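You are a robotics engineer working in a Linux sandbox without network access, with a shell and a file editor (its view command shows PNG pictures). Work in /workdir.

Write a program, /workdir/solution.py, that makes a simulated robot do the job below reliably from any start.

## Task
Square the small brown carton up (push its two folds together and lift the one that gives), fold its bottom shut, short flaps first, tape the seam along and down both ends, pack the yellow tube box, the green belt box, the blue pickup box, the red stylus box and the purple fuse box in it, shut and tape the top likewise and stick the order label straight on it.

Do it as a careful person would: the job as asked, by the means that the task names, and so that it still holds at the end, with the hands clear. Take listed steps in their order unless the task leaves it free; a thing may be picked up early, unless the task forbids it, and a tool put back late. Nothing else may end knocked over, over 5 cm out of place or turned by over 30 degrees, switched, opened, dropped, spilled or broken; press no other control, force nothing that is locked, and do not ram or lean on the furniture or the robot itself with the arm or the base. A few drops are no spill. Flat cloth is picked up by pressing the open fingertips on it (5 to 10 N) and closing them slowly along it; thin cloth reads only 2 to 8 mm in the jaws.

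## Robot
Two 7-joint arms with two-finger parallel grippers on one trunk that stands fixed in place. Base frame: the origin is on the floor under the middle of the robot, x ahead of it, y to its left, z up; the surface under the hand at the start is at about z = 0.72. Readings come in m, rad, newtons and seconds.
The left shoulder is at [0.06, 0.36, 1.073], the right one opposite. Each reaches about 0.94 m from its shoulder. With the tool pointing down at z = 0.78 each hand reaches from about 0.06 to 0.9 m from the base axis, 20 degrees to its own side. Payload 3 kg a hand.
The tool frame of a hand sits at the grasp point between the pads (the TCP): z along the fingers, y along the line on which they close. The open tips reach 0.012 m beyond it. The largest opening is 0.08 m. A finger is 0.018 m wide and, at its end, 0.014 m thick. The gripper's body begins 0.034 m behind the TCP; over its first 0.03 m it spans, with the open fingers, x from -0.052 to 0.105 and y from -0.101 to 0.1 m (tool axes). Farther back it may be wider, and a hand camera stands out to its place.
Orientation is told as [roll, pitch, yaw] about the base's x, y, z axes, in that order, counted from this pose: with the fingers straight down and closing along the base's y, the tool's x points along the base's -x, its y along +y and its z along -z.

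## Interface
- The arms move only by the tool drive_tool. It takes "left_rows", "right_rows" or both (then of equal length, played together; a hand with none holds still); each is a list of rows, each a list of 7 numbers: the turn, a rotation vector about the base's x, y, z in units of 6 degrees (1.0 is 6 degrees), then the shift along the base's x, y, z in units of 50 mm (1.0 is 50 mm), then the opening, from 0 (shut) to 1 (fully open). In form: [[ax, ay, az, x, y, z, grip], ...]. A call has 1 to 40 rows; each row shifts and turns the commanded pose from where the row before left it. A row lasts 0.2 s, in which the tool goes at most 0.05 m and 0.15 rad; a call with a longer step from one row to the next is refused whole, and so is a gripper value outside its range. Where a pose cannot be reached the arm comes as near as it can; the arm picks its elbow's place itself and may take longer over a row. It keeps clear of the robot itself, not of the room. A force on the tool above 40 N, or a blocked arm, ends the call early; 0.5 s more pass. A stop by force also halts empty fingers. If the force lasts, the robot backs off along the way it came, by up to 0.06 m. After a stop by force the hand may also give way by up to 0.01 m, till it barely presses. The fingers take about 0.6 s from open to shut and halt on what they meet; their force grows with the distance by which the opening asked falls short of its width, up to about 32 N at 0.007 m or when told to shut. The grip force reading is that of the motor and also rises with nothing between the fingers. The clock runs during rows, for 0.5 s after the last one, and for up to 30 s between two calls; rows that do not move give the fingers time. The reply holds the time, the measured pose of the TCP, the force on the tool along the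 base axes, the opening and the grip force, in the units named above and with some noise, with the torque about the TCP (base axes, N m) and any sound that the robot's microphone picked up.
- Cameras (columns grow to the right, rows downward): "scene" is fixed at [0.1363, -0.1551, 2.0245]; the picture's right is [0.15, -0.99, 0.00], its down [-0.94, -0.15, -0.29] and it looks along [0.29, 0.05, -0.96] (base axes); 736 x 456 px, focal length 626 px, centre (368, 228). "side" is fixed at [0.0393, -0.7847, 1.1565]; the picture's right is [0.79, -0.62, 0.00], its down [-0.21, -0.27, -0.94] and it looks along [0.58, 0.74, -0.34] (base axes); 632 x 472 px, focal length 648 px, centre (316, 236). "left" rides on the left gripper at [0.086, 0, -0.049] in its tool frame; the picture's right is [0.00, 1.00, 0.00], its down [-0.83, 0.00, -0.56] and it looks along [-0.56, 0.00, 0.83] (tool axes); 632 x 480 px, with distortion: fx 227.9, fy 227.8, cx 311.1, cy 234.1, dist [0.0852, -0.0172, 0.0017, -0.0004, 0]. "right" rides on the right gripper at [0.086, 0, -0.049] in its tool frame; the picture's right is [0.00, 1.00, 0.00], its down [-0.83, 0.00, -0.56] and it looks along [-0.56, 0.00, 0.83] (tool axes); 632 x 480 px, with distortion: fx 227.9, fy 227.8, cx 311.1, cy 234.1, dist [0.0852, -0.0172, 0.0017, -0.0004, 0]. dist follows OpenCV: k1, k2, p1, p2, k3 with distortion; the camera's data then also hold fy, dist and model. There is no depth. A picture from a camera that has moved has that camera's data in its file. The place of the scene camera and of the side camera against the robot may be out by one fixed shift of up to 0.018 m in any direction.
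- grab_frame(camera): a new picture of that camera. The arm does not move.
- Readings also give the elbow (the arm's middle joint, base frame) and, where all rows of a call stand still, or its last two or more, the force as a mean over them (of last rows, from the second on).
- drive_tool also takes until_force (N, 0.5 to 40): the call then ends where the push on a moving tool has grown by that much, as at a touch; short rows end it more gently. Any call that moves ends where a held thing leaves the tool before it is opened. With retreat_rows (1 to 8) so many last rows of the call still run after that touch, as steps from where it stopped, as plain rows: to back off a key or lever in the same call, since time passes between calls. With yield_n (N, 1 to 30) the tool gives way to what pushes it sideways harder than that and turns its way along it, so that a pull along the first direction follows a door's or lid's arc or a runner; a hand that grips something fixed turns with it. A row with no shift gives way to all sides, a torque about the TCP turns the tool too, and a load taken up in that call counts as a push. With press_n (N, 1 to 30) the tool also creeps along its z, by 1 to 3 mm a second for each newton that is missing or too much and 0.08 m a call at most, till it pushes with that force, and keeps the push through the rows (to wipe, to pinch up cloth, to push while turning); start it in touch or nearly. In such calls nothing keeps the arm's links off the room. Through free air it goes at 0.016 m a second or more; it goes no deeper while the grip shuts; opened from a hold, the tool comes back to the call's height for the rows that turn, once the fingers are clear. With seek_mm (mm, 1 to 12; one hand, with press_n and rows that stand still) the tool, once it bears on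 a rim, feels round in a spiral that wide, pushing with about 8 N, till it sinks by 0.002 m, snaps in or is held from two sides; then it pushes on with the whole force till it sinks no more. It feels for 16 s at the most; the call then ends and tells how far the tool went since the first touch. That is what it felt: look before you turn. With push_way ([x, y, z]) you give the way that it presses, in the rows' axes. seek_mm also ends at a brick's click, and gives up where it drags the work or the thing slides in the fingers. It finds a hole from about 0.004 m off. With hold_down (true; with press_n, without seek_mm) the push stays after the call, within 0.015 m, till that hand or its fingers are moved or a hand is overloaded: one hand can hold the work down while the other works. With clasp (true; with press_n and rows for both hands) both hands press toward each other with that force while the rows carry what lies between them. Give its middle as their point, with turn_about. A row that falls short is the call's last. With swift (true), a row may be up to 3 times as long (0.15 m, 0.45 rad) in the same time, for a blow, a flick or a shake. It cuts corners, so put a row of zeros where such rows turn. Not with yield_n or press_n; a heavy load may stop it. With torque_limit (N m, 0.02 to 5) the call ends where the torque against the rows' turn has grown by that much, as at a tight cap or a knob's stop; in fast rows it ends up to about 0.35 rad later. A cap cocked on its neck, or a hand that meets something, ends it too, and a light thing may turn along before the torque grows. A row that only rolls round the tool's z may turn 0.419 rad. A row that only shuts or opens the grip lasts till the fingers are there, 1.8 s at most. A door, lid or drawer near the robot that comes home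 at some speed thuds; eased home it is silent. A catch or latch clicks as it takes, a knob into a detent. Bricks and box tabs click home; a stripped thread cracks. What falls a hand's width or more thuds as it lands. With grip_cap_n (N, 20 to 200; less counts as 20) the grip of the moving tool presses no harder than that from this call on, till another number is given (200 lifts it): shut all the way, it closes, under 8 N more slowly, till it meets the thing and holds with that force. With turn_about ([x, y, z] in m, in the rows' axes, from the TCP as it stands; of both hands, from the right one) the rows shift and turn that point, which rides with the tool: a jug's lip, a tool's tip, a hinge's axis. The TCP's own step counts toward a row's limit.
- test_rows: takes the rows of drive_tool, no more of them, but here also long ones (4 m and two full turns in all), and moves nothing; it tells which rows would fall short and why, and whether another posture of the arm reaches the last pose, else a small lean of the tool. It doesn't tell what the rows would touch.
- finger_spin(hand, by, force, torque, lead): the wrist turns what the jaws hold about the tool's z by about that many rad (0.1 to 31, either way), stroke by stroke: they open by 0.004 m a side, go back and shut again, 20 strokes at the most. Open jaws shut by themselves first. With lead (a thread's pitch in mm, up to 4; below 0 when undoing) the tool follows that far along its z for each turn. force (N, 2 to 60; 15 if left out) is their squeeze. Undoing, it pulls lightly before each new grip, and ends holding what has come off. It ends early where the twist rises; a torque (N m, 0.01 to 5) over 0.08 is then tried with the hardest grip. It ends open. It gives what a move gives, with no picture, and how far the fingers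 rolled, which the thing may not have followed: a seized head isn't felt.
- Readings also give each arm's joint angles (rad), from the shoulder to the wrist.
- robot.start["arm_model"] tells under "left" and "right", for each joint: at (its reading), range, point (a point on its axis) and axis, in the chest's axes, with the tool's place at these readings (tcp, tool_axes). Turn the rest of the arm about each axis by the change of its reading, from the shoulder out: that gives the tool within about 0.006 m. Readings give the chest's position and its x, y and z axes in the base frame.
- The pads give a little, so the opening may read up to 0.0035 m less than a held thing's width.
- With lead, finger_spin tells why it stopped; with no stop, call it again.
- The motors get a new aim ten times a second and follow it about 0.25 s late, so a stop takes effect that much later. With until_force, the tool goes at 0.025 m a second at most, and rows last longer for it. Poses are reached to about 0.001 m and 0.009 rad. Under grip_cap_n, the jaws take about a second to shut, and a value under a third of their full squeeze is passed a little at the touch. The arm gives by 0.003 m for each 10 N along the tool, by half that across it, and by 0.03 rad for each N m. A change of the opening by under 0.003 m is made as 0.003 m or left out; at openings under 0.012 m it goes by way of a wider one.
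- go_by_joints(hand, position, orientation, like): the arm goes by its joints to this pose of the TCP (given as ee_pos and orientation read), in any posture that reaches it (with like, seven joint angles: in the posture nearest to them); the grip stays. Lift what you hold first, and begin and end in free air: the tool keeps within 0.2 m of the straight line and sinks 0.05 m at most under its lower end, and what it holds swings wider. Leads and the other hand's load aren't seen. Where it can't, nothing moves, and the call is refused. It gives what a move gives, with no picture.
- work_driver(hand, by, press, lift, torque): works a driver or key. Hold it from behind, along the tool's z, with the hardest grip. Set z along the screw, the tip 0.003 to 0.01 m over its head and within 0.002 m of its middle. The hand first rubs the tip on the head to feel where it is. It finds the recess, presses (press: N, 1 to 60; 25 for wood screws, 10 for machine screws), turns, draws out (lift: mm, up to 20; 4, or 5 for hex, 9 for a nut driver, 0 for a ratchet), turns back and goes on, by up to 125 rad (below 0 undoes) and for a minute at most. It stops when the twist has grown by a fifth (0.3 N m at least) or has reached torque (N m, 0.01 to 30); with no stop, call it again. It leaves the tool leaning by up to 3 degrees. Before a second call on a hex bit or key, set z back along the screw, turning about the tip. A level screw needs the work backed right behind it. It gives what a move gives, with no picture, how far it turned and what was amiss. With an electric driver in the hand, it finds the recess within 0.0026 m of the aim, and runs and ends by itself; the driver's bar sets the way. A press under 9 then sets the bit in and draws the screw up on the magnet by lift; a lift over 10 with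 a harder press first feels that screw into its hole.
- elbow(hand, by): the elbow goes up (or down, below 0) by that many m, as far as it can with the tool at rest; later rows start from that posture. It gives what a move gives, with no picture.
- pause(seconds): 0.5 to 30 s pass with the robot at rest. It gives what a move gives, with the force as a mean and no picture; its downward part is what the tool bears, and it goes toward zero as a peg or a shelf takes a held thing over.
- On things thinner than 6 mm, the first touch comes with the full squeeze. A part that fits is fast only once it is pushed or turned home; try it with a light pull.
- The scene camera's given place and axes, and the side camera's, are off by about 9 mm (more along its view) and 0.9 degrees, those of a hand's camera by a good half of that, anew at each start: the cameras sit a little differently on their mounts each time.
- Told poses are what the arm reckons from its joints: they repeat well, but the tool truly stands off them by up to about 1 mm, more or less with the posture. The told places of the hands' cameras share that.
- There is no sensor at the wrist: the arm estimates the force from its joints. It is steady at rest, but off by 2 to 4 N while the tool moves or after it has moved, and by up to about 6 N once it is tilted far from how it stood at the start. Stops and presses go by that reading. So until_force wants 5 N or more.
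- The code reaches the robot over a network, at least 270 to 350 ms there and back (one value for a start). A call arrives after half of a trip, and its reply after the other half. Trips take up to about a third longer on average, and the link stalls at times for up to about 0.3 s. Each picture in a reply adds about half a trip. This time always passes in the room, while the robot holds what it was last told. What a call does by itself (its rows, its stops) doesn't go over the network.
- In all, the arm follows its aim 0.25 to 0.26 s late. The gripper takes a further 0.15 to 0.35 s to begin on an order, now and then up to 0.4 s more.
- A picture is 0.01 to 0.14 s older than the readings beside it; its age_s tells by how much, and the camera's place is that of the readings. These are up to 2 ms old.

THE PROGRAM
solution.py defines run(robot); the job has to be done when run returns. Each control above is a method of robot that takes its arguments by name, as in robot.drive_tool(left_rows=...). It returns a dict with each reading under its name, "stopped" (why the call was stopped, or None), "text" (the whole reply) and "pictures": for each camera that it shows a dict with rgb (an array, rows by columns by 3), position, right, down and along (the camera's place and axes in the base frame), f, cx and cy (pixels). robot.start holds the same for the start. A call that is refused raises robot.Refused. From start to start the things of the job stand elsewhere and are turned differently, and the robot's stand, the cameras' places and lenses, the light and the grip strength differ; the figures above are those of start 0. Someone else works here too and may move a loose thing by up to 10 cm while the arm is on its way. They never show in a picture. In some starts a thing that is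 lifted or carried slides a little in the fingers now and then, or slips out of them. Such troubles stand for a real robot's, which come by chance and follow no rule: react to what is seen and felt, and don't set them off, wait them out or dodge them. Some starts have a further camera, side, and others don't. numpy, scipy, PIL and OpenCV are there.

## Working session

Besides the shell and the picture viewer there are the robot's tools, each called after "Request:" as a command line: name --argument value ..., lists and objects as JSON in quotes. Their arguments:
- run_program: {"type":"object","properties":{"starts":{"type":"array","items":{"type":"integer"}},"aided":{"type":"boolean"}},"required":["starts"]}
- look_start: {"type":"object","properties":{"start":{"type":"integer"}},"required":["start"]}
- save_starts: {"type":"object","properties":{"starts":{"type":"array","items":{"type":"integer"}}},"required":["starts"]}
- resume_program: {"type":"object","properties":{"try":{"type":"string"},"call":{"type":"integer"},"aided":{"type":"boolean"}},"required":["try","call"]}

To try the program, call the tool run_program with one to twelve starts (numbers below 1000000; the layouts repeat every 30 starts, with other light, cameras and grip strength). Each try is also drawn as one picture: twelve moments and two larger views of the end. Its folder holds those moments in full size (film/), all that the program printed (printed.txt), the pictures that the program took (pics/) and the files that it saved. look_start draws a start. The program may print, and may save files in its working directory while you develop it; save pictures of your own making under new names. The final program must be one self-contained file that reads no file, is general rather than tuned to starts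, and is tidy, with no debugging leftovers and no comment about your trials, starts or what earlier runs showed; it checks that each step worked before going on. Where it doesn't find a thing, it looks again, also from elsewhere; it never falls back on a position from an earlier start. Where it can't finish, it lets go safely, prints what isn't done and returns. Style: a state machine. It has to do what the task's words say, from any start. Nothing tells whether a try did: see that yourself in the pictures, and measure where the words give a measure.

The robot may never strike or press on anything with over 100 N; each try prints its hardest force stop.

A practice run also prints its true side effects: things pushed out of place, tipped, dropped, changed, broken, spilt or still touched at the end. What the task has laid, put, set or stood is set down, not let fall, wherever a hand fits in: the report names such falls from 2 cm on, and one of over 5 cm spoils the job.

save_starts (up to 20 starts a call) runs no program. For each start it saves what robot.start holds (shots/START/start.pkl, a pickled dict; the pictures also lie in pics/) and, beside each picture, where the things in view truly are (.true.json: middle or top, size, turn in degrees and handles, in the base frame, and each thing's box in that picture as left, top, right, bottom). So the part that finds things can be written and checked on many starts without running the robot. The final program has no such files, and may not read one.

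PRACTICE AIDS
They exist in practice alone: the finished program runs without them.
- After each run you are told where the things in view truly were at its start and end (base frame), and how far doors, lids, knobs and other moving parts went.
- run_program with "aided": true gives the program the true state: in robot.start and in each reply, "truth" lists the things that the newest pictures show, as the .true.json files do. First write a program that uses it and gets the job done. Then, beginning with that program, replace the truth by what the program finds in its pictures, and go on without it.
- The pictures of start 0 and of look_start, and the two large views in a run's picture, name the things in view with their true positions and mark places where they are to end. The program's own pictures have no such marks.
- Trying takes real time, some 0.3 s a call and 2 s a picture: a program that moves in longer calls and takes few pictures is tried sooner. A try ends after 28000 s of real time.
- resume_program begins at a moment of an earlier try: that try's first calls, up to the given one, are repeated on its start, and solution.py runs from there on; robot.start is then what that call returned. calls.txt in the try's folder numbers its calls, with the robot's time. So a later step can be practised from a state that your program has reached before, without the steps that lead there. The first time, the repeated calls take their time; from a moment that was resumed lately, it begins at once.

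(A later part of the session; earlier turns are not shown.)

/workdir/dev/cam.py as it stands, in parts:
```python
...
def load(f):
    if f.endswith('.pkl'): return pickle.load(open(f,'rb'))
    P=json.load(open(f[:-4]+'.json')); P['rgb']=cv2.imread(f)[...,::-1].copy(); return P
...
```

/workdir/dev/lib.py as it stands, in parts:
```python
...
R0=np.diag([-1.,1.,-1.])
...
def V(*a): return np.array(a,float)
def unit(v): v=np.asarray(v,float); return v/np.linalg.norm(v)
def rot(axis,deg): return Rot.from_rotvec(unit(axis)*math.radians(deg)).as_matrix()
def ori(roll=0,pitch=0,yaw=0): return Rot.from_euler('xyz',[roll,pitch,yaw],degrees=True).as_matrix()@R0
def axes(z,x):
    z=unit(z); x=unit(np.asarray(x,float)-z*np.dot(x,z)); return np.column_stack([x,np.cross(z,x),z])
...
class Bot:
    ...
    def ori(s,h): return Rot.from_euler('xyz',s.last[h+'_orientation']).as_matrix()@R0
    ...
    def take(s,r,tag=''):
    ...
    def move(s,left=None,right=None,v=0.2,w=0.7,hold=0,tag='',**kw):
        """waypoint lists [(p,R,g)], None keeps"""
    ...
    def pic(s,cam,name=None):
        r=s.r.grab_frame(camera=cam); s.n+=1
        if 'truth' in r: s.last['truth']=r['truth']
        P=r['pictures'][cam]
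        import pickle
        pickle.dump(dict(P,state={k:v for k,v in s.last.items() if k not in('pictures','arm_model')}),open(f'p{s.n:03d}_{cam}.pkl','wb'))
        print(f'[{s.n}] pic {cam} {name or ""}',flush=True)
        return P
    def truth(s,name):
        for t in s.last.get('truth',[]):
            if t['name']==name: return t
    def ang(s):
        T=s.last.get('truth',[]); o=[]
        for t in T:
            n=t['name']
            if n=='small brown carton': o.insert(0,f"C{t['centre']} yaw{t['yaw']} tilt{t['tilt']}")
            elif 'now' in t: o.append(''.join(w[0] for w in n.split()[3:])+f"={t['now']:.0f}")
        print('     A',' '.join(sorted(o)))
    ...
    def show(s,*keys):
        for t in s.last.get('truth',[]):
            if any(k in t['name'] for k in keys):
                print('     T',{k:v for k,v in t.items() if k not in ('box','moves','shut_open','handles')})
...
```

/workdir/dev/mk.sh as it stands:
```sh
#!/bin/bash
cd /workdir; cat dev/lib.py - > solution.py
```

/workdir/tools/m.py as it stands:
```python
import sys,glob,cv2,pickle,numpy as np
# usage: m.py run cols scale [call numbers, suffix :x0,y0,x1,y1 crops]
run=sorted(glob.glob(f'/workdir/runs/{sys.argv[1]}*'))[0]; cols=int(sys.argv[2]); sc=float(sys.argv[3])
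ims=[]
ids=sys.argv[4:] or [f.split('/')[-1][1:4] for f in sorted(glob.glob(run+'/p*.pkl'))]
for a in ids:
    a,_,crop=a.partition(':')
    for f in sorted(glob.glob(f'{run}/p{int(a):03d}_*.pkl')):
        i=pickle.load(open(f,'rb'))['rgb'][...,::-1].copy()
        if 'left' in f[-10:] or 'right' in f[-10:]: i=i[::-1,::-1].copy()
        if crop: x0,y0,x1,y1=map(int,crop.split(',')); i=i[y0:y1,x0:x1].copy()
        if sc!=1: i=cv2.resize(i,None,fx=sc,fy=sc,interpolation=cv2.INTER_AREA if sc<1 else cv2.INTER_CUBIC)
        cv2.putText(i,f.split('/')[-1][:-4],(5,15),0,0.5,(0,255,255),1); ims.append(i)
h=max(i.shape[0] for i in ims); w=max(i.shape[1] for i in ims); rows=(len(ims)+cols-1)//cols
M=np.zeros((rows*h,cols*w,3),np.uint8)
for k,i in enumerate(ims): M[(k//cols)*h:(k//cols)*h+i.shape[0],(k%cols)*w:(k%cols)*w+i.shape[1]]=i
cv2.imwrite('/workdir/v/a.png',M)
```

```bash
cd /workdir; head -12 runs/026_start0/printed.txt | cut -c1-250; python3 tools/m.py 026 3 1
```

```text
[1] right left+right rows=9 real=7.0 t=77.7 stop=None 
     l p=[0.5009, 0.1499, 1.0504] e=[ 0.9 -0.1  0.4] er=[-0.6 -0.3  0. ] F=[-0.1, 0.7, 0.9] T=[-0.04, -0.17, 0.15] w=0.0403 gf=0.1
     r p=[0.4604, -0.2929, 0.9929] e=[-0.6 -0.3  0.2] er=[-0.2 -0.2 -0.2] F=[1.0, 2.4, -0.9] T=[-0.24, 0.11, 0.14] w=0.0 gf=21.5
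[2] right right rows=4 real=4.4 t=79.3 stop=None 
     r p=[0.4602, -0.2925, 0.9673] e=[-0.8  0.1  0.6] er=[-0.2 -0.2 -0.2] F=[2.61, 1.44, -0.22] T=[-0.14, 0.25, 0.17] w=0.0 gf=21.9
[3] right right rows=4 real=8.8 t=81.0 stop=None 
     r p=[0.4615, -0.2921, 0.9624] e=[0.5 0.5 3.7] er=[-0.  -0.5 -0.1] F=[1.2, 0.24, 8.72] T=[-0.13, 0.04, 0.19] w=0.0 gf=21.6
     A C[0.421, -0.181, 0.841] yaw-90.0 tilt90 bbf=0 bw=95 fbf=0 ftf=0 lbf=-0 rbf=0 rtf=-0 rw=85
[4] right right rows=3 real=7.0 t=82.4 stop=None 
     r p=[0.4618, -0.2864, 0.9617] e=[0.3 0.3 3.2] er=[-0.  -0.5 -0.1] F=[0.77, -0.18, 8.05] T=[-0.05, -0.01, 0.16] w=0.0 gf=22.0
     A C[0.421, -0.181, 0.841] yaw-90.0 tilt90 bbf=0 bw=95 fbf=0 ftf=0 lbf=-0 rbf=5 rtf=-0 rw=85
[5] right right rows=4 real=9.0 t=84.0 stop=None 
```

View /workdir/v/a.png

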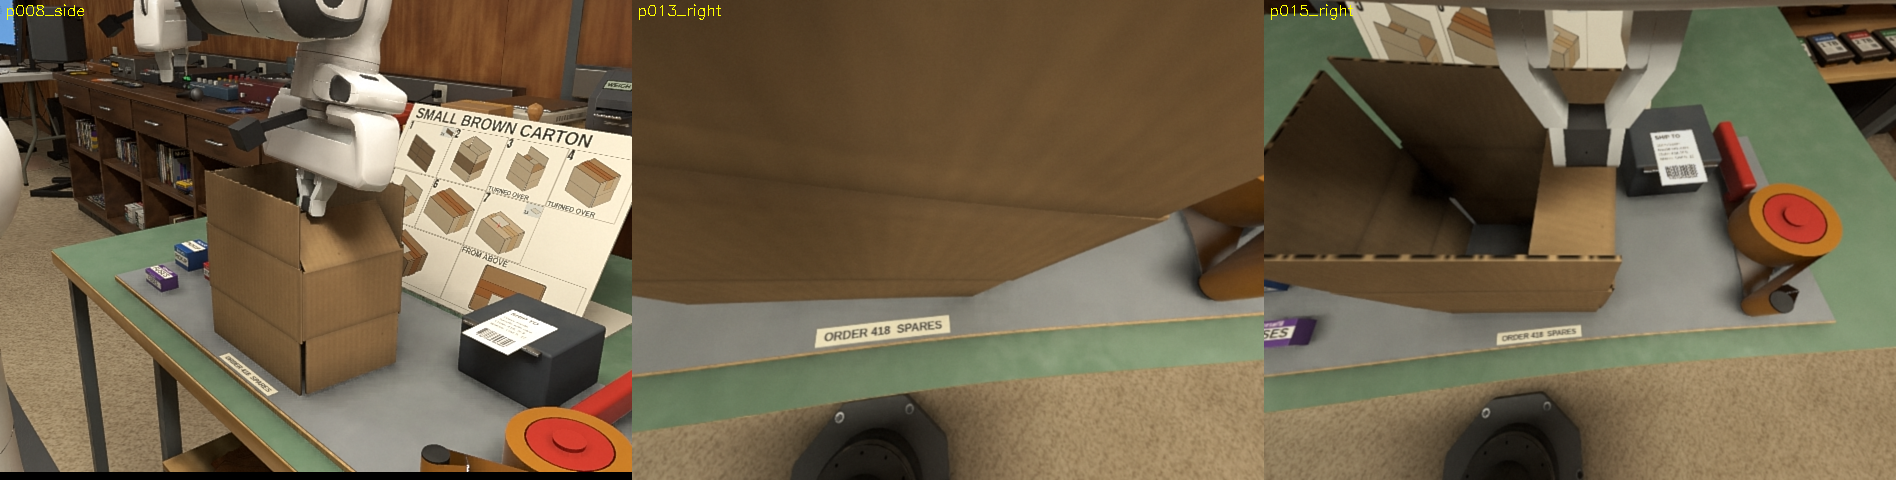

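```bash
cd /workdir; tail -2 runs/026_start0/calls.txt; dev/mk.sh <<'E'
def run(robot):
    b=Bot(robot); b.g['left']=0.5; b.g['right']=0
    b.ang(); b.show('left bottom','front bottom')
    e=unit(V(0.9999,-0.03,0)); t=b.truth('small brown carton left bottom flap')
    if t: e=unit(V(*t['axis']))
    inw=np.cross(e,Z); H=V(0.507,-0.091,0.881)-0.03*e
    R=rot(Z,-3)@rot(Y,12)@R0
    def at(d,h): return (H+inw*d+Z*h-R@V(0,0,0.012),R,0)
    def arc(a):
        r=math.radians(a)
        if a<=90: return at(0.068*math.sin(r)-0.006,0.068*math.cos(r)+0.002-np.interp(a,[0,40,70],[0.003,0.003,0]))
        return at(0.048*math.sin(r)+0.014,0.048*math.cos(r)+0.002)
    b.move(left=at(-0.006,0.1),right=(V(0.5,-0.45,1.05),ori()),tag='left')
    b.move(left=[at(-0.006,0.076),arc(0)],v=[0.1,0.03],hold=2,tag='left'); b.ang()
    for A in ((15,30,45),(60,75),(90,),(105,120),(130,),(138,)):
        b.move(left=[arc(a) for a in A],v=0.08,hold=2,tag='left'); b.ang()
    b.take(robot.pause(seconds=3)); b.ang()
    b.move(left=[arc(a) for a in (120,105,90)]+[at(0.058,0.03),at(0.05,0.1)],v=0.1,hold=2,tag='left'); b.ang(); b.pic('left')
    t=b.truth('small brown carton front bottom flap'); b.show('front bottom')
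    e=unit(V(*t['axis'])); inw=np.cross(e,Z); H=V(*t['pivot'])
    R=rot(Z,-3)@rot(Y,-10)@R0
    def arc(a):
        r=math.radians(a)
        return at(0.068*math.sin(r)-0.004,0.068*math.cos(r)+0.002-np.interp(a,[0,40,70],[0.003,0.003,0]))
    b.move(left=[at(-0.004,0.1),at(-0.004,0.076),arc(0)],v=[0.15,0.1,0.03],hold=2,tag='left'); b.ang()
    for A in ((8,),(16,),(30,),(45,),(60,75),(88,)):
        b.move(left=[arc(a) for a in A],v=0.05,hold=2,tag='left'); b.ang()
    b.pic('side')
E
```

```text
46 97.5 s grab_frame
47 101.5 s pause
```

Request:
resume_program --try "runs/026_start0" --call 46 --aided true

```text
start 0: the program ran to its end; ended at 133 s after 19 calls; force stops 2, the hardest at 50 N; side effects: sc carton front bottom is still touched; picture: runs/027_start0/film.png
truly, at the start (base frame, m): small brown carton middle [0.528, -0.084, 0.732], turned -90.0 degrees; yellow tube box middle [0.679, 0.102, 0.747], turned -90.0 degrees; small brown carton inside top [0.491, -0.084, 0.801], turned -90.0 degrees; green belt box middle [0.599, 0.103, 0.741], turned -90.0 degrees; blue pickup box middle [0.514, 0.148, 0.747], turned -90.0 degrees; red stylus box middle [0.513, 0.068, 0.743], turned -90.0 degrees; purple fuse box middle [0.434, 0.104, 0.741], turned -90.0 degrees; order label middle [0.614, -0.41, 0.805], turned -90.0 degrees; small brown carton back wall middle [0.527, -0.219, 0.74], turned to 178.0 degrees (shut 90.0, open 0.0); small brown carton back top flap middle [0.604, -0.22, 0.74], turned to 0.0 degrees (shut 90.0, open 0.0); small brown carton right wall middle [0.527, -0.252, 0.734], turned to 2.0 degrees (shut 90.0, open 0.0); small brown carton right top flap middle [0.6, -0.252, 0.734], turned to -0.0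 degrees (shut 90.0, open 0.0); packing job board middle [0.552, -0.202, 0.725], turned -90.0 degrees; small brown carton back bottom flap middle [0.449, -0.219, 0.74], turned to 0.0 degrees (shut 90.0, open 0.0); small brown carton right bottom flap middle [0.453, -0.251, 0.734], turned to -0.0 degrees (shut 90.0, open 0.0); label feeder middle [0.652, -0.41, 0.767], turned -90.0 degrees
truly, at the end (base frame, m): small brown carton middle [0.464, -0.192, 0.841], turned -96.0 degrees; yellow tube box middle [0.679, 0.102, 0.747], turned -90.0 degrees; small brown carton inside top [0.534, -0.199, 0.877], turned -96.0 degrees; green belt box middle [0.599, 0.103, 0.741], turned -90.0 degrees; blue pickup box middle [0.514, 0.148, 0.747], turned -90.0 degrees; red stylus box middle [0.514, 0.068, 0.743], turned -90.0 degrees; purple fuse box middle [0.434, 0.104, 0.741], turned -90.0 degrees; order label middle [0.614, -0.41, 0.805], turned -90.0 degrees; small brown carton front bottom flap middle [0.472, -0.192, 0.918], turned to 9.4 degrees (shut 90.0, open 0.0); small brown carton left bottom flap middle [0.541, -0.131, 0.887], turned to 76.7 degrees (shut 90.0, open 0.0); small brown carton right bottom flap middle [0.528, -0.269, 0.891], turned to 68.2 degrees (shut 90.0, open 0.0); small brown carton back bottom flap middle [0.605, -0.207, 0.915], turned to -1.4 degrees (shut 90.0, open 0.0); small brown carton left wall middle [0.543, -0.098, 0.839], turned to 89.4 degrees (shut 90.0, open 0.0); small brown carton right wall middle [0.523, -0.3, 0.839], turned to 89.4 degrees (shut 90.0, open 0.0); small brown carton back wall middle [0.602, -0.207, 0.837], turned to 90.6 degrees (shut 90.0, open 0.0); small brown carton front top flap middle [0.461, -0.191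, 0.764], turned to -0.8 degrees (shut 90.0, open 0.0)
truly, parts that move: small brown carton back wall turns from 90 (shut) to 0 (open) degrees: 178 at the start, 90.6 to 178 on the way, 90.6 at the end; small brown carton back top flap turns from 90 (shut) to 0 (open) degrees: 0 at the start, 0 to 2.3 on the way, 2.3 at the end; small brown carton right wall turns from 90 (shut) to 0 (open) degrees: 2 at the start, 2 to 89.4 on the way, 89.4 at the end; small brown carton right top flap turns from 90 (shut) to 0 (open) degrees: -0 at the start, -0 to -0 on the way, -0 at the end; small brown carton back bottom flap turns from 90 (shut) to 0 (open) degrees: 0 at the start, -1.5 to 0.3 on the way, -1.4 at the end; small brown carton right bottom flap turns from 90 (shut) to 0 (open) degrees: -0 at the start, -0 to 124.8 on the way, 68.2 at the end; small brown carton left bottom flap turns from 90 (shut) to 0 (open) degrees: -0 at the start, -0 to 130.4 on the way, 76.7 at the end; small brown carton front bottom flap turns from 90 (shut) to 0 (open) degrees: 0.4 at the start, -0.5 to 10.7 on the way, 9.4 at the end
1.19, -0.62, 2.37] T=[-0.07, 0.03, 0.12] w=0.0 gf=22.7
     A C[0.43, -0.18, 0.841] yaw-95.0 tilt90 bbf=-2 bw=93 fbf=0 ftf=1 lbf=77 lw=87 rbf=68 rw=87
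[13] left left rows=3 real=8.8 t=124.6 stop=None 
     l p=[0.4324, -0.1804, 0.9645] e=[-1.  -0.   1.3] er=[-0.1  0.5  0.1] F=[-1.18, 0.18, 4.84] T=[-0.22, 0.0, 0.07] w=0.0 gf=22.7
     A C[0.433, -0.181, 0.841] yaw-96.0 tilt90 bbf=-2 bw=92 fbf=4 ftf=-1 lbf=77 lw=88 rbf=68 rw=88
[14] left left rows=3 real=8.2 t=126.1 stop=None 
     l p=[0.4407, -0.1818, 0.9642] e=[-1.9 -0.6  3. ] er=[-0.3  0.4 -0.1] F=[-3.13, -0.89, 7.32] T=[-0.18, -0.09, 0.04] w=0.0 gf=22.5
     A C[0.439, -0.182, 0.841] yaw-96.0 tilt90 bbf=-2 bw=92 fbf=7 ftf=-2 lbf=77 lw=88 rbf=68 rw=88
[15] left left rows=4 real=8.8 t=127.7 stop=None 
     l p=[0.456, -0.1839, 0.9626] e=[-1.8 -1.3  7.9] er=[-0.5  0.2 -0.1] F=[-4.53, -0.84, 15.44] T=[-0.17, -0.09, 0.14] w=0.0 gf=22.6
     A C[0.449, -0.184, 0.841] yaw-96.0 tilt91 bbf=-1 bw=91 fbf=10 ftf=-8 lbf=77 lw=89 rbf=68 rw=89
[16] left left rows=4 real=10.2 t=129.3 stop=None 
     l p=[0.4667, -0.1862, 0.9622] e=[-5.1 -2.4 17.8] er=[-0.5  0.1 -0.1] F=[-14.01, 6.32, 32.66] T=[-0.05, -0.07, 0.25] w=0.0 gf=22.7
     A C[0.457, -0.186, 0.841] yaw-96.0 tilt92 bbf=-1 bw=91 fbf=11 ftf=-6 lbf=77 lw=89 rbf=68 rw=89
[17] left left rows=6 real=7.3 t=130.4 stop=stopped in row 2 (left hand): the force on the tool passed its limit at 49 N (the readings are from after the stop); the commanded pose is now the measured one ['stopped in row 2 (left hand): the force on the tool passed its limit at 49 N (the readings are from after the stop); the commanded pose is now the measured one']
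     l p=[0.4671, -0.1872, 0.9646] e=[-22.3  -1.8  48.2] er=[-0.7 -0.3 -0. ] F=[-0.7, 1.0, 7.0] T=[-0.1, -0.03, 0.15] w=0.0097 gf=0.1
     A C[0.455, -0.186, 0.841] yaw-96.0 tilt91 bbf=-1 bw=91 fbf=9 ftf=-1 lbf=77 lw=89 rbf=68 rw=89
[18] left left rows=9 real=9.6 t=132.0 stop=stopped in row 4 (left hand): the force on the tool passed its limit at 50 N (the readings are from after the stop); the commanded pose is now the measured one ['stopped in row 4 (left hand): the force on the tool passed its limit at 50 N (the readings are from after the stop); the commanded pose is now the measured one']
     l p=[0.4782, -0.1882, 0.9648] e=[-13.4  -2.6  63.6] er=[-0.9 -0.4  0. ] F=[-0.6, 0.3, 4.5] T=[-0.1, 0.1, 0.22] w=0.0003 gf=1.0
     A C[0.464, -0.191, 0.842] yaw-96.0 tilt92 bbf=-1 bw=91 fbf=10 ftf=-1 lbf=77 lw=89 rbf=68 rw=89
[19] pic side
```

```bash
cd /workdir; head -34 runs/027_start0/printed.txt | cut -c1-200; python3 tools/m.py 027 2 1.3
```

```text
     A C[0.429, -0.183, 0.841] yaw-95.0 tilt90 bbf=-2 bw=93 fbf=2 lbf=-0 lw=87 rbf=68 rtf=-0 rw=87
     T {'name': 'small brown carton front bottom flap', 'centre': [0.43, -0.183, 0.919], 'axis': [0.09, 1.0, 0.0], 'pivot': [0.429, -0.183, 0.885], 'now': 1.5}
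     T {'name': 'small brown carton left bottom flap', 'centre': [0.507, -0.091, 0.915], 'axis': [0.99, -0.15, 0.0], 'pivot': [0.507, -0.091, 0.881], 'now': -0.0}
[1] left left+right rows=6 real=7.6 t=100.5 stop=None 
     l p=[0.4803, -0.0804, 0.9926] e=[-0.4  0.3 -0.1] er=[-0.1  0.1  0.3] F=[-1.3, 0.3, -0.1] T=[-0.08, -0.19, -0.04] w=0.0 gf=22.8
     r p=[0.5006, -0.4484, 1.05] e=[0.6 1.6 0. ] er=[-0.  -0.2 -0.1] F=[0.5, 1.1, -1.6] T=[-0.24, -0.03, 0.08] w=0.0 gf=21.6
[2] left left rows=6 real=7.3 t=102.5 stop=None 
     l p=[0.4812, -0.0802, 0.9624] e=[0.5 0.5 2.7] er=[-0.2 -0.1  0.3] F=[-1.6, 0.39, 6.85] T=[-0.15, -0.23, 0.18] w=0.0 gf=22.7
     A C[0.43, -0.183, 0.841] yaw-95.0 tilt90 bbf=-2 bw=93 fbf=2 ftf=1 lbf=0 ltf=-0 lw=87 rbf=68
[3] left left rows=8 real=14.4 t=104.9 stop=None 
     l p=[0.474, -0.1285, 0.9421] e=[ 0.5 -0.3  1.8] er=[-0.3 -0.1  0.4] F=[0.19, -0.33, 5.33] T=[-0.08, 0.01, 0.16] w=0.0 gf=23.4
     A C[0.43, -0.183, 0.841] yaw-95.0 tilt90 bbf=-2 bw=93 fbf=1 ftf=1 lbf=46 ltf=-0 lw=87 rbf=68
[4] left left rows=6 real=11.3 t=107.0 stop=None 
     l p=[0.4707, -0.1457, 0.9133] e=[-0.2 -0.1  1. ] er=[-0.2 -0.   0.2] F=[-0.46, -0.01, 4.07] T=[-0.14, -0.09, 0.3] w=0.0 gf=22.9
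     A C[0.429, -0.182, 0.841] yaw-95.0 tilt90 bbf=-2 bw=93 fbf=-0 ftf=2 lbf=75 ltf=-0 lw=87 rbf=68
[5] left left rows=4 real=8.3 t=108.6 stop=None 
     l p=[0.4709, -0.1478, 0.8952] e=[0.4 0.1 0.5] er=[-0.1 -0.   0.3] F=[-1.38, -1.39, 3.02] T=[0.04, -0.21, -0.01] w=0.0 gf=22.9
     A C[0.429, -0.182, 0.842] yaw-95.0 tilt90 bbf=-2 bw=93 fbf=-0 ftf=1 lbf=91 ltf=-0 lw=87 rbf=68
[6] left left rows=4 real=9.8 t=110.3 stop=None 
     l p=[0.4716, -0.1422, 0.8716] e=[ 0.1 -0.6  0.9] er=[-0.3 -0.   0.3] F=[-1.12, -1.79, 3.34] T=[-0.07, -0.17, -0.02] w=0.0 gf=23.2
     A C[0.429, -0.182, 0.842] yaw-95.0 tilt90 bbf=-2 bw=93 fbf=-0 ftf=1 lbf=120 ltf=-0 lw=87 rbf=73
[7] left left rows=3 real=7.7 t=111.7 stop=None 
     l p=[0.4719, -0.1377, 0.8655] e=[-0.3 -0.9  1.6] er=[-0.2 -0.   0.3] F=[0.31, -2.41, 4.01] T=[-0.07, -0.13, 0.02] w=0.0 gf=22.8
     A C[0.429, -0.181, 0.842] yaw-95.0 tilt90 bbf=-2 bw=93 fbf=-0 ftf=2 lbf=128 ltf=-0 lw=87 rbf=79
[8] left left rows=3 real=8.2 t=113.2 stop=None 
     l p=[0.4731, -0.1346, 0.8648] e=[ 0.2 -2.4  5.7] er=[-0.5  0.1  0.2] F=[-2.35, -4.67, 10.61] T=[-0.12, -0.15, -0.02] w=0.0 gf=22.8
     A C[0.43, -0.179, 0.844] yaw-95.0 tilt90 bbf=-2 bw=93 fbf=-0 ftf=1 lbf=130 ltf=-0 lw=87 rbf=81
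[9]  t=117.0 stop=None 
     A C[0.43, -0.179, 0.843] yaw-95.0 tilt90 bbf=-2 bw=93 fbf=-0 ftf=1 lbf=130 ltf=-0 lw=87 rbf=81
[10] left left rows=11 real=16.9 t=120.0 stop=None 
     l p=[0.4726, -0.1351, 0.9926] e=[ 0.3  1.  -0.1] er=[-0.1  0.1  0.3] F=[-0.57, -0.12, -0.24] T=[-0.06, -0.06, 0.12] w=0.0 gf=22.5
     A C[0.43, -0.18, 0.841] yaw-95.0 tilt90 bbf=-2 bw=93 fbf=-0 lbf=77 ltf=-0 lw=87 rbf=68 rw=87
[11] pic left 
     T {'name': 'small brown carton front bottom flap', 'centre': [0.43, -0.18, 0.919], 'axis': [0.09, 1.0, 0.0], 'pivot': [0.43, -0.18, 0.885], 'now': -0.0}
```

View /workdir/v/a.png

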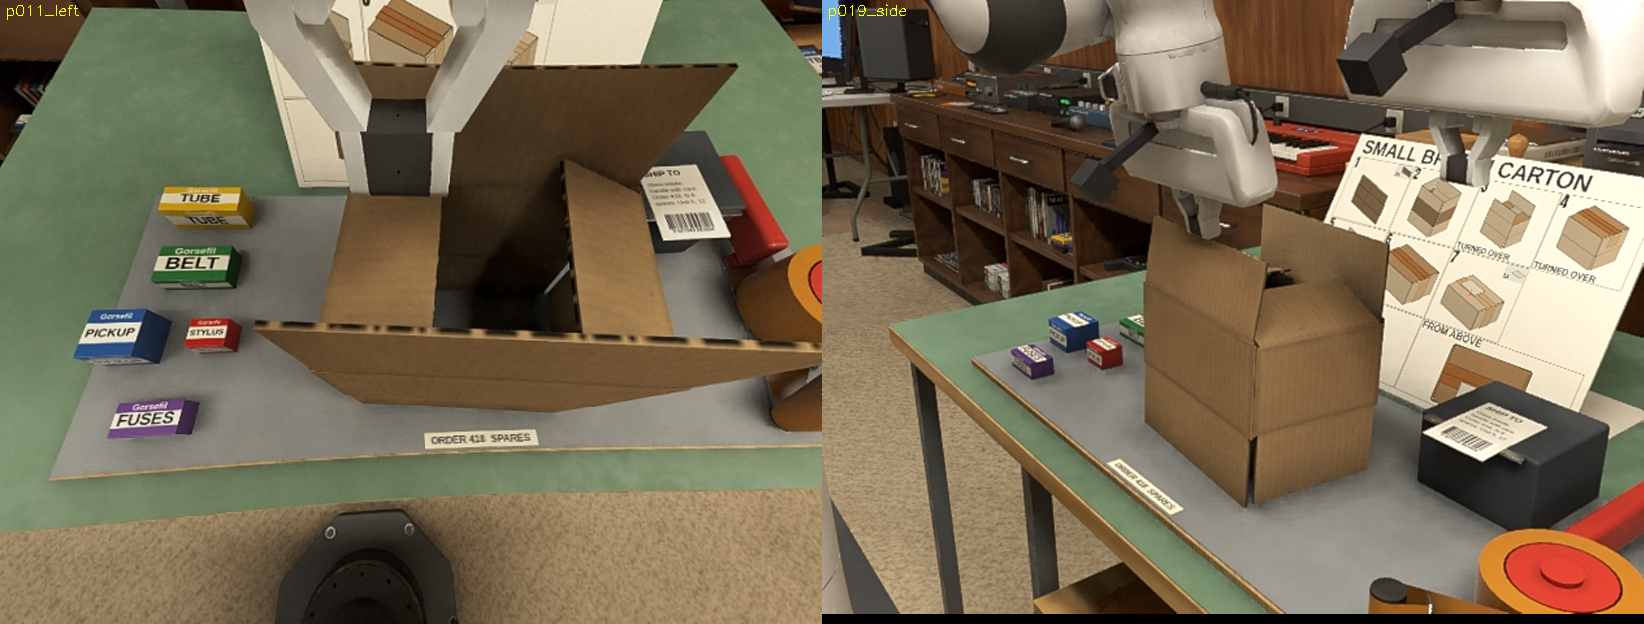

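```bash
cd /workdir; cat > /tmp/t.py <<'E'
import json,glob,cv2,numpy as np
im=np.full((620,1200,3),255,np.uint8)
def px(p): return (int(600-p[1]*1000),int(330-p[0]*1000))
col={'yellow':(0,200,220),'green':(0,150,0),'blue':(200,50,0),'red':(0,0,220),'purple':(160,0,160)}
for s in range(30):
    T={}
    for f in glob.glob(f'shots/{s}/pics/*.true.json'):
        for t in json.load(open(f))['things']: T[t['name']]=t
    B=np.array(T['packing job board']['centre'])
    o=[]
    for n,t in T.items():
        if 'size' in t and 'centre' in t:
            c=np.array(t['centre'])-B; a=np.radians(t['yaw']); u=np.array([np.cos(a),np.sin(a),0])*t['size'][0]/2; v=np.array([-np.sin(a),np.cos(a),0])*t['size'][1]/2
            cv2.polylines(im,[np.array([px(c+u+v),px(c+u-v),px(c-u-v),px(c-u+v)])],True,col.get(n.split()[0],(120,120,120)),1)
            if n.split()[0] in col:
                cv2.putText(im,str(s),px(c),0,0.3,(0,0,0),1)
                if c[1]<0.24 or t['tilt']>0: o.append(f"{n[0]}({c[0]:.2f},{c[1]:.2f},z{t['centre'][2]},t{t['tilt']})")
    print(s,B[:2],' '.join(o))
cv2.imwrite('v/a.png',im)
E
./k /tmp/t.py
```

```text
0 [ 0.552 -0.202] 
1 [0.66 0.  ] y(0.20,0.29,z0.742,t23) b(-0.12,0.40,z0.745,t20)Traceback (most recent call last):
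  File "/tmp/t.py", line 9, in <module>
    B=np.array(T['packing job board']['centre'])
               ~^^^^^^^^^^^^^^^^^^^^^
KeyError: 'packing job board'
```

View /workdir/v/a.png

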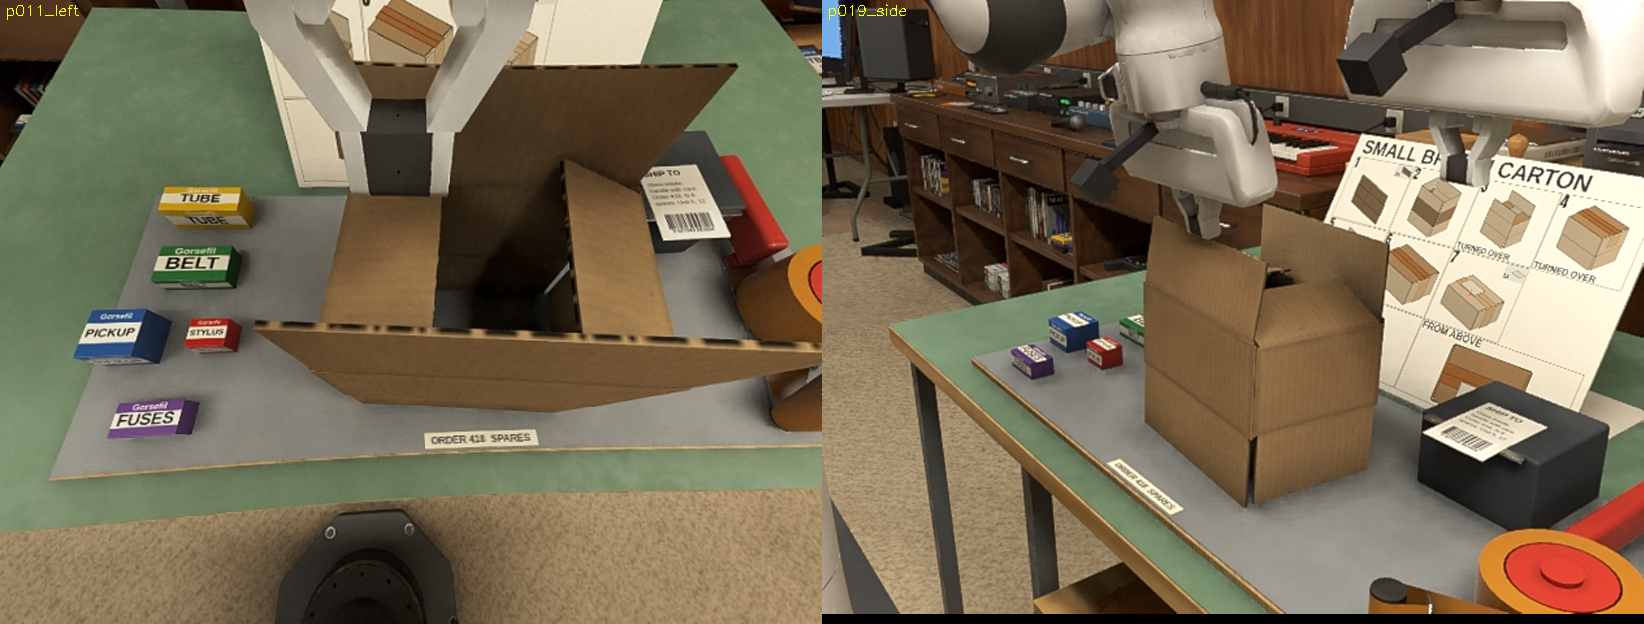

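```bash
cd /workdir; sed -i "s/B=np.array(T\['packing job board'\]\['centre'\])/B=np.array(T['packing job board']['centre']) if 'packing job board' in T else np.array(T['small brown carton']['centre'])-[-0.025,0.118,0]/" /tmp/t.py; ./k /tmp/t.py
```

```text
0 [ 0.552 -0.202] 
1 [0.66 0.  ] y(0.20,0.29,z0.742,t23) b(-0.12,0.40,z0.745,t20)
2 [ 0.66 -0.05] b(0.04,0.40,z0.744,t14) r(0.11,0.11,z0.743,t0) r(0.00,-0.34,z0.759,t0)
3 [ 0.46 -0.05] 
4 [ 0.61 -0.15] b(0.00,0.40,z0.744,t13) r(-0.11,0.23,z0.743,t0)
5 [ 0.66 -0.1 ] y(0.13,0.13,z0.747,t0)
6 [ 0.66 -0.2 ] y(0.19,0.29,z0.742,t23) b(0.16,0.40,z0.745,t16)
7 [ 0.457 -0.051] b(-0.09,0.40,z0.744,t15)
8 [ 0.6   -0.053] y(0.20,0.28,z0.742,t20) r(0.12,0.11,z0.743,t0)
9 [ 0.56 -0.2 ] g(0.21,0.28,z0.736,t7) b(-0.06,0.40,z0.744,t15) r(0.13,0.11,z0.743,t0)
10 [ 0.601 -0.153] b(0.06,0.41,z0.743,t16) r(0.12,0.15,z0.743,t0) r(-0.00,-0.33,z0.759,t0)
11 [ 0.51 -0.1 ] y(0.21,0.31,z0.742,t7) b(-0.01,0.41,z0.743,t17)
12 [ 0.602 -0.009] r(0.12,0.10,z0.743,t0)
13 [ 0.61 -0.1 ] b(-0.18,0.27,z0.745,t14) r(0.00,-0.33,z0.759,t0)
14 [ 0.51 -0.15] 
15 [0.557 0.002] 
16 [0.61 0.  ] g(0.20,0.27,z0.736,t7) b(-0.15,0.40,z0.743,t18)
17 [ 0.558 -0.059] y(0.21,0.31,z0.737,t90)
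18 [ 0.51 -0.2 ] 
19 [ 0.51 -0.05] b(-0.12,0.40,z0.745,t21) r(0.13,0.04,z0.743,t0)
20 [0.51 0.  ] 
21 [ 0.6   -0.058] g(0.13,0.13,z0.741,t0)
22 [ 0.56 -0.05] r(0.13,0.14,z0.743,t0)
23 [ 0.46 -0.1 ] 
24 [ 0.66 -0.1 ] b(0.15,0.40,z0.744,t16) r(0.12,0.11,z0.743,t0) r(0.00,-0.33,z0.759,t0)
25 [ 0.46 -0.1 ] 
26 [0.56 0.  ] 
27 [ 0.51 -0.05] b(-0.08,0.41,z0.743,t15)
28 [ 0.66 -0.15] g(0.20,0.28,z0.736,t7) r(0.14,0.11,z0.743,t0) r(0.00,-0.33,z0.759,t0)
29 [ 0.605 -0.06 ] 
```

View /workdir/v/a.png

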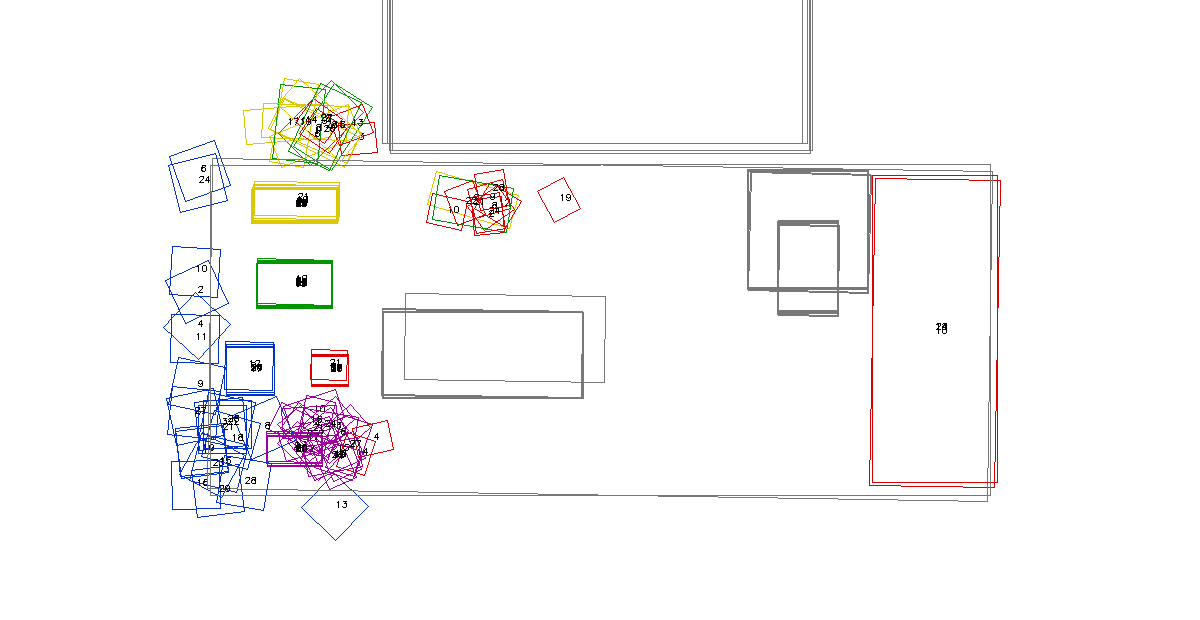

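```bash
cd /workdir; cat >> dev/lib.py <<'E'
def azim(a): a=math.radians(a); return V(math.cos(a),math.sin(a),0)
def hand(cam,tilt=0):
    a=math.radians(tilt); return axes(-Z*math.cos(a)-cam*math.sin(a),cam*math.cos(a)-Z*math.sin(a))
def sc(a): a=math.radians(a); return math.sin(a),math.cos(a)
def tip(p,R,g=None,x=0,y=0): return (p-R@V(x,y,0.012),R,g)
def fold_short(b,c,phi,H0,end,skew=5,peak=120):
    L=azim(phi); t=np.cross(Z,L); e=azim(phi-skew); inw=-end*np.cross(Z,e)
    H=V(c[0],c[1],H0)+end*0.102*t+0.03*e; R=hand(e,-12)
    at=lambda d,h: tip(H+inw*d+Z*h,R,0)
    def arc(a):
        s,k=sc(a)
        if a<=90: return at(0.068*s-0.006,0.068*k+0.002-np.interp(a,[0,40,70],[0.003,0.003,0]))
        return at(0.048*s+0.014,0.048*k+0.002)
    A=[15,30,45,60,75,90,105,peak]
    b.move(left=[at(-0.006,0.1),at(-0.006,0.078),arc(0)]+[arc(a) for a in A],v=[0.2,0.1,0.03]+[0.09]*len(A),hold=3,tag='left'); b.ang()
    b.move(left=[arc(105),arc(90),at(0.058,0.03),at(0.058,0.1)],v=[0.1,0.1,0.15,0.2],tag='left'); b.ang()
def fold_long(b,c,phi,H0,skew=5):
    L=azim(phi); t=np.cross(Z,L); C=V(c[0],c[1],H0); sk=0.069*math.tan(math.radians(skew))
    R=hand(L,-3); P=C+0.033*L+t*sk/2
    RR=hand(-L,45); H=C+Z*0.004-0.069*L-t*0.05
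    def arc(a):
        s,k=sc(a); r,x=(0.056,-0.009) if a<=45 else (0.038,0.009)
        return tip(H+L*(r*s-0.002*k)+Z*(r*k+0.002*s),RR,0,x=x)
    p=arc(0)[0]
    b.move(left=[tip(P+Z*0.1,R,1),tip(P+Z*0.035,R),tip(P-Z*0.001,R)],right=[(p-L*0.05+Z*0.05,RR,0),(p-L*0.02,RR),(p-L*0.01,RR)],v=[0.2,0.15,0.08],hold=1,tag='both'); b.ang()
    b.move(right=[arc(a) for a in (0,15,30,45)],v=0.07,tag='both'); b.ang()
    b.move(right=[arc(a) for a in (60,75,88)],v=0.07,tag='both'); b.ang()
    R2=hand(t,10); H=C+Z*0.004+0.069*L+t*0.075
    def arc2(a):
        s,k=sc(a); return tip(H-L*0.068*s+Z*(0.068*k+0.002-np.interp(a,[0,40,70],[0.003,0.003,0])),R2,0,x=0.009*0)
    b.move(left=[tip(P+Z*0.1+L*0.02,R,1),(arc2(0)[0]+Z*0.04,R2,0),(arc2(0)[0]+Z*0.012,R2,0)],v=[0.2,0.2,0.1],w=0.75,tag='both'); b.ang()
    b.move(left=[arc2(a) for a in (0,15,30,45,60,75,90)],v=[0.03]+[0.08]*6,tag='both'); b.ang()
    b.move(left=(b.p['left']-Z*0.004,),v=0.03,hold=2,tag='both'); b.ang()
    b.move(right=[(b.p['right']+Z*0.02-L*0.02,),(b.p['right']+Z*0.08-L*0.15,)],tag='both'); b.ang()
E
python3 - <<'E'
import numpy as np
# sign check of skew: before yaw (phi=0) L=+x,t=+y, L wall shifted to -y
print(np.degrees(np.arctan2(-0.012,0.138)))
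E
sed -i 's/P=C+0.033\*L+t\*sk\/2/P=C+0.033*L-t*sk\/2/' dev/lib.py
dev/mk.sh <<'E'
def run(robot):
    b=Bot(robot); b.g['left']=0; b.g['right']=0
    phi=110; c=V(0.522,-0.182,0.8415); R=rot(Y,90)@axes(X,Y); off=V(0.069,-0.006,0.091)
    at=lambda c,a:(c+rot(Z,a)@off,rot(Z,a)@R)
    b.move(left=[at(c+Z*0.024,a) for a in (35,70,phi)]+[at(c+Z*0.008,phi),at(c,phi)],right=(V(0.45,-0.5,1.05),ori(yaw=45)),v=[0.2,0.2,0.2,0.1,0.04],tag='left'); b.ang()
    b.move(left=(None,None,0.4),hold=2,tag='left')
    b.move(left=(b.p['left']+Z*0.07,),tag='left'); b.ang(); b.show('inside','bottom')
    b.q=True
    fold_short(b,c,phi,0.881,-1); fold_short(b,c,phi,0.881,1)
    fold_long(b,c,phi,0.881); b.pic('side'); b.pic('left'); b.show('inside','bottom')
E
grep -n "" runs/025_start0/calls.txt | sed -n 25,30p
```

```text
-4.969740728110303
25:25 63.6 s grab_frame
26:26 66.4 s drive_tool
27:27 69.4 s drive_tool
28:28 69.8 s grab_frame
29:29 71.8 s drive_tool
30:30 73.8 s drive_tool
```

Request:
resume_program --try "runs/025_start0" --call 27 --aided true

```text
start 0: the program ran to its end; ended at 112 s after 16 calls; force stops 0; side effects: sc carton left bottom is still touched; sc carton back bottom is still touched; sc carton front bottom is still touched; picture: runs/028_start0/film.png
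truly, at the start (base frame, m): small brown carton middle [0.528, -0.084, 0.732], turned -90.0 degrees; yellow tube box middle [0.679, 0.102, 0.747], turned -90.0 degrees; small brown carton inside top [0.491, -0.084, 0.801], turned -90.0 degrees; green belt box middle [0.599, 0.103, 0.741], turned -90.0 degrees; blue pickup box middle [0.514, 0.148, 0.747], turned -90.0 degrees; red stylus box middle [0.513, 0.068, 0.743], turned -90.0 degrees; purple fuse box middle [0.434, 0.104, 0.741], turned -90.0 degrees; order label middle [0.614, -0.41, 0.805], turned -90.0 degrees; small brown carton back wall middle [0.527, -0.219, 0.74], turned to 178.0 degrees (shut 90.0, open 0.0); small brown carton back top flap middle [0.604, -0.22, 0.74], turned to 0.0 degrees (shut 90.0, open 0.0); small brown carton right wall middle [0.527, -0.252, 0.734], turned to 2.0 degrees (shut 90.0, open 0.0); small brown carton right top flap middle [0.6, -0.252, 0.734], turned to -0.0 degrees (shut 90.0, open 0.0); packing job board middle [0.552, -0.202, 0.725], turned -90.0 degrees; small brown carton back bottom flap middle [0.449, -0.219, 0.74], turned to 0.0 degrees (shut 90.0, open 0.0); small brown carton right bottom flap middle [0.453, -0.251, 0.734], turned to -0.0 degrees (shut 90.0, open 0.0); label feeder middle [0.652, -0.41, 0.767], turned -90.0 degrees
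truly, at the end (base frame, m): small brown carton middle [0.531, -0.202, 0.842], turned 31.0 degrees; yellow tube box middle [0.679, 0.102, 0.747], turned -90.0 degrees; green belt box middle [0.599, 0.103, 0.741], turned -90.0 degrees; blue pickup box middle [0.514, 0.148, 0.747], turned -90.0 degrees; red stylus box middle [0.513, 0.068, 0.743], turned -90.0 degrees; purple fuse box middle [0.434, 0.104, 0.741], turned -90.0 degrees; order label middle [0.614, -0.41, 0.805], turned -90.0 degrees; small brown carton left bottom flap middle [0.437, -0.18, 0.899], turned to 59.2 degrees (shut 90.0, open 0.0); small brown carton front bottom flap middle [0.532, -0.205, 0.92], turned to -3.2 degrees (shut 90.0, open 0.0); small brown carton left wall middle [0.411, -0.193, 0.842], turned to 86.8 degrees (shut 90.0, open 0.0); small brown carton back bottom flap middle [0.466, -0.081, 0.922], turned to 0.0 degrees (shut 90.0, open 0.0); small brown carton back wall middle [0.466, -0.08, 0.844], turned to 93.2 degrees (shut 90.0, open 0.0); small brown carton right bottom flap middle [0.558, -0.104, 0.898], turned to 63.5 degrees (shut 90.0, open 0.0); small brown carton left top flap middle [0.411, -0.192, 0.769], turned to -0.0 degrees (shut 90.0, open 0.0); small brown carton front top flap middle [0.531, -0.201, 0.764], turned to -0.4 degrees (shut 90.0, open 0.0); small brown carton right wall middle [0.586, -0.089, 0.844], turned to 86.8 degrees (shut 90.0, open 0.0)
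truly, parts that move: small brown carton back wall turns from 90 (shut) to 0 (open) degrees: 178 at the start, 92.7 to 178 on the way, 93.2 at the end; small brown carton back top flap turns from 90 (shut) to 0 (open) degrees: 0 at the start, -1 to 2.4 on the way, 2.4 at the end; small brown carton right wall turns from 90 (shut) to 0 (open) degrees: 2 at the start, 2 to 87.3 on the way, 86.8 at the end; small brown carton right top flap turns from 90 (shut) to 0 (open) degrees: -0 at the start, -0 to -0 on the way, -0 at the end; small brown carton back bottom flap turns from 90 (shut) to 0 (open) degrees: 0 at the start, -1.5 to 0.4 on the way, 0 at the end; small brown carton right bottom flap turns from 90 (shut) to 0 (open) degrees: -0 at the start, -0 to 120.7 on the way, 63.5 at the end; small brown carton left wall turns from 90 (shut) to 0 (open) degrees: 85 at the start, 81.1 to 87.3 on the way, 86.8 at the end; small brown carton left top flap turns from 90 (shut) to 0 (open) degrees: -0 at the start, -0 to -0 on the way, -0 at the end
 gf=21.1 q=[0.393, 0.389, -0.319, 2.07, 0.965, 1.199, -2.443]
     A C[0.531, -0.202, 0.841] yaw29.0 tilt90 bbf=0 bw=93 fbf=0 ftf=-1 lbf=59 lw=87 rbf=64 rw=87
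[12] both left rows=14 real=17.3 t=107.1 stop=None 
     l p=[0.4508, -0.2137, 0.9189] e=[ 1.6 -6.3 20.1] er=[-3.  -0.7  0. ] F=[0.2, 0.4, 30.5] T=[-1.41, 0.09, 0.39] w=0.0 gf=25.0 q=[0.717, 0.597, 0.33, 1.674, -0.449, 0.855, 1.63]
     r p=[0.5797, -0.1967, 0.9035] e=[-0.6 -0.6  0.3] er=[ 0.1 -0.3 -0.3] F=[-0.2, 3.0, -2.0] T=[0.0, 0.02, -0.01] w=0.0 gf=22.1 q=[0.393, 0.389, -0.319, 2.07, 0.965, 1.199, -2.443]
     A C[0.531, -0.202, 0.842] yaw31.0 tilt89 bbf=0 bw=93 fbf=-3 ftf=-0 lbf=59 lw=87 rbf=64 rw=87
[13] both left rows=3 real=8.1 t=108.6 stop=None 
     l p=[0.451, -0.2148, 0.9183] e=[ 1.8 -7.4 23.5] er=[-3.7 -0.7  0.1] F=[-0.29, -0.34, 35.88] T=[-1.49, 0.15, 0.25] w=0.0 gf=25.0 q=[0.716, 0.597, 0.33, 1.679, -0.447, 0.841, 1.63]
     r p=[0.5796, -0.1967, 0.9034] e=[-0.7 -0.6  0.2] er=[ 0.1 -0.2 -0.2] F=[-0.32, 3.06, -2.22] T=[0.01, 0.04, -0.03] w=0.0 gf=21.8 q=[0.393, 0.389, -0.319, 2.07, 0.965, 1.199, -2.443]
     A C[0.53, -0.202, 0.842] yaw31.0 tilt89 bbf=0 bw=93 fbf=-3 ftf=-0 lbf=59 lw=87 rbf=64 rw=87
[14] both right rows=5 real=12.3 t=111.2 stop=None 
     l p=[0.4513, -0.2149, 0.9183] e=[ 2.1 -7.5 23.5] er=[-3.7 -0.7 -0.1] F=[-0.1, -0.8, 35.6] T=[-1.5, 0.13, 0.21] w=0.0 gf=25.0 q=[0.716, 0.597, 0.332, 1.677, -0.447, 0.841, 1.63]
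     r p=[0.6315, -0.3371, 0.9826] e=[-0.1 -0.  -0.6] er=[ 0.1 -0.3 -0.3] F=[2.2, 3.1, -1.0] T=[-0.06, 0.08, 0.3] w=0.0 gf=21.2 q=[0.18, 0.426, -0.407, 1.796, 0.799, 1.517, -2.435]
     A C[0.531, -0.202, 0.842] yaw31.0 tilt89 bbf=0 bw=93 fbf=-3 ftf=-0 lbf=59 ltf=-0 lw=87 rbf=64
[15] pic side 
[16] pic left 
     T {'name': 'small brown carton inside', 'top': [0.495, -0.144, 0.88], 'size': [0.188, 0.123], 'yaw': 31.0}
     T {'name': 'small brown carton left bottom flap', 'centre': [0.437, -0.18, 0.899], 'axis': [-0.46, 0.89, 0.01], 'pivot': [0.411, -0.194, 0.882], 'now': 59.2}
     T {'name': 'small brown carton front bottom flap', 'centre': [0.532, -0.205, 0.92], 'axis': [-0.86, -0.51, -0.01], 'pivot': [0.531, -0.203, 0.885], 'now': -3.2}
     T {'name': 'small brown carton back bottom flap', 'centre': [0.466, -0.081, 0.922], 'axis': [0.86, 0.51, 0.01], 'pivot': [0.466, -0.081, 0.887], 'now': 0.0}
     T {'name': 'small brown carton right bottom flap', 'centre': [0.558, -0.104, 0.898], 'axis': [0.46, -0.89, -0.01], 'pivot': [0.586, -0.09, 0.883], 'now': 63.5}
```

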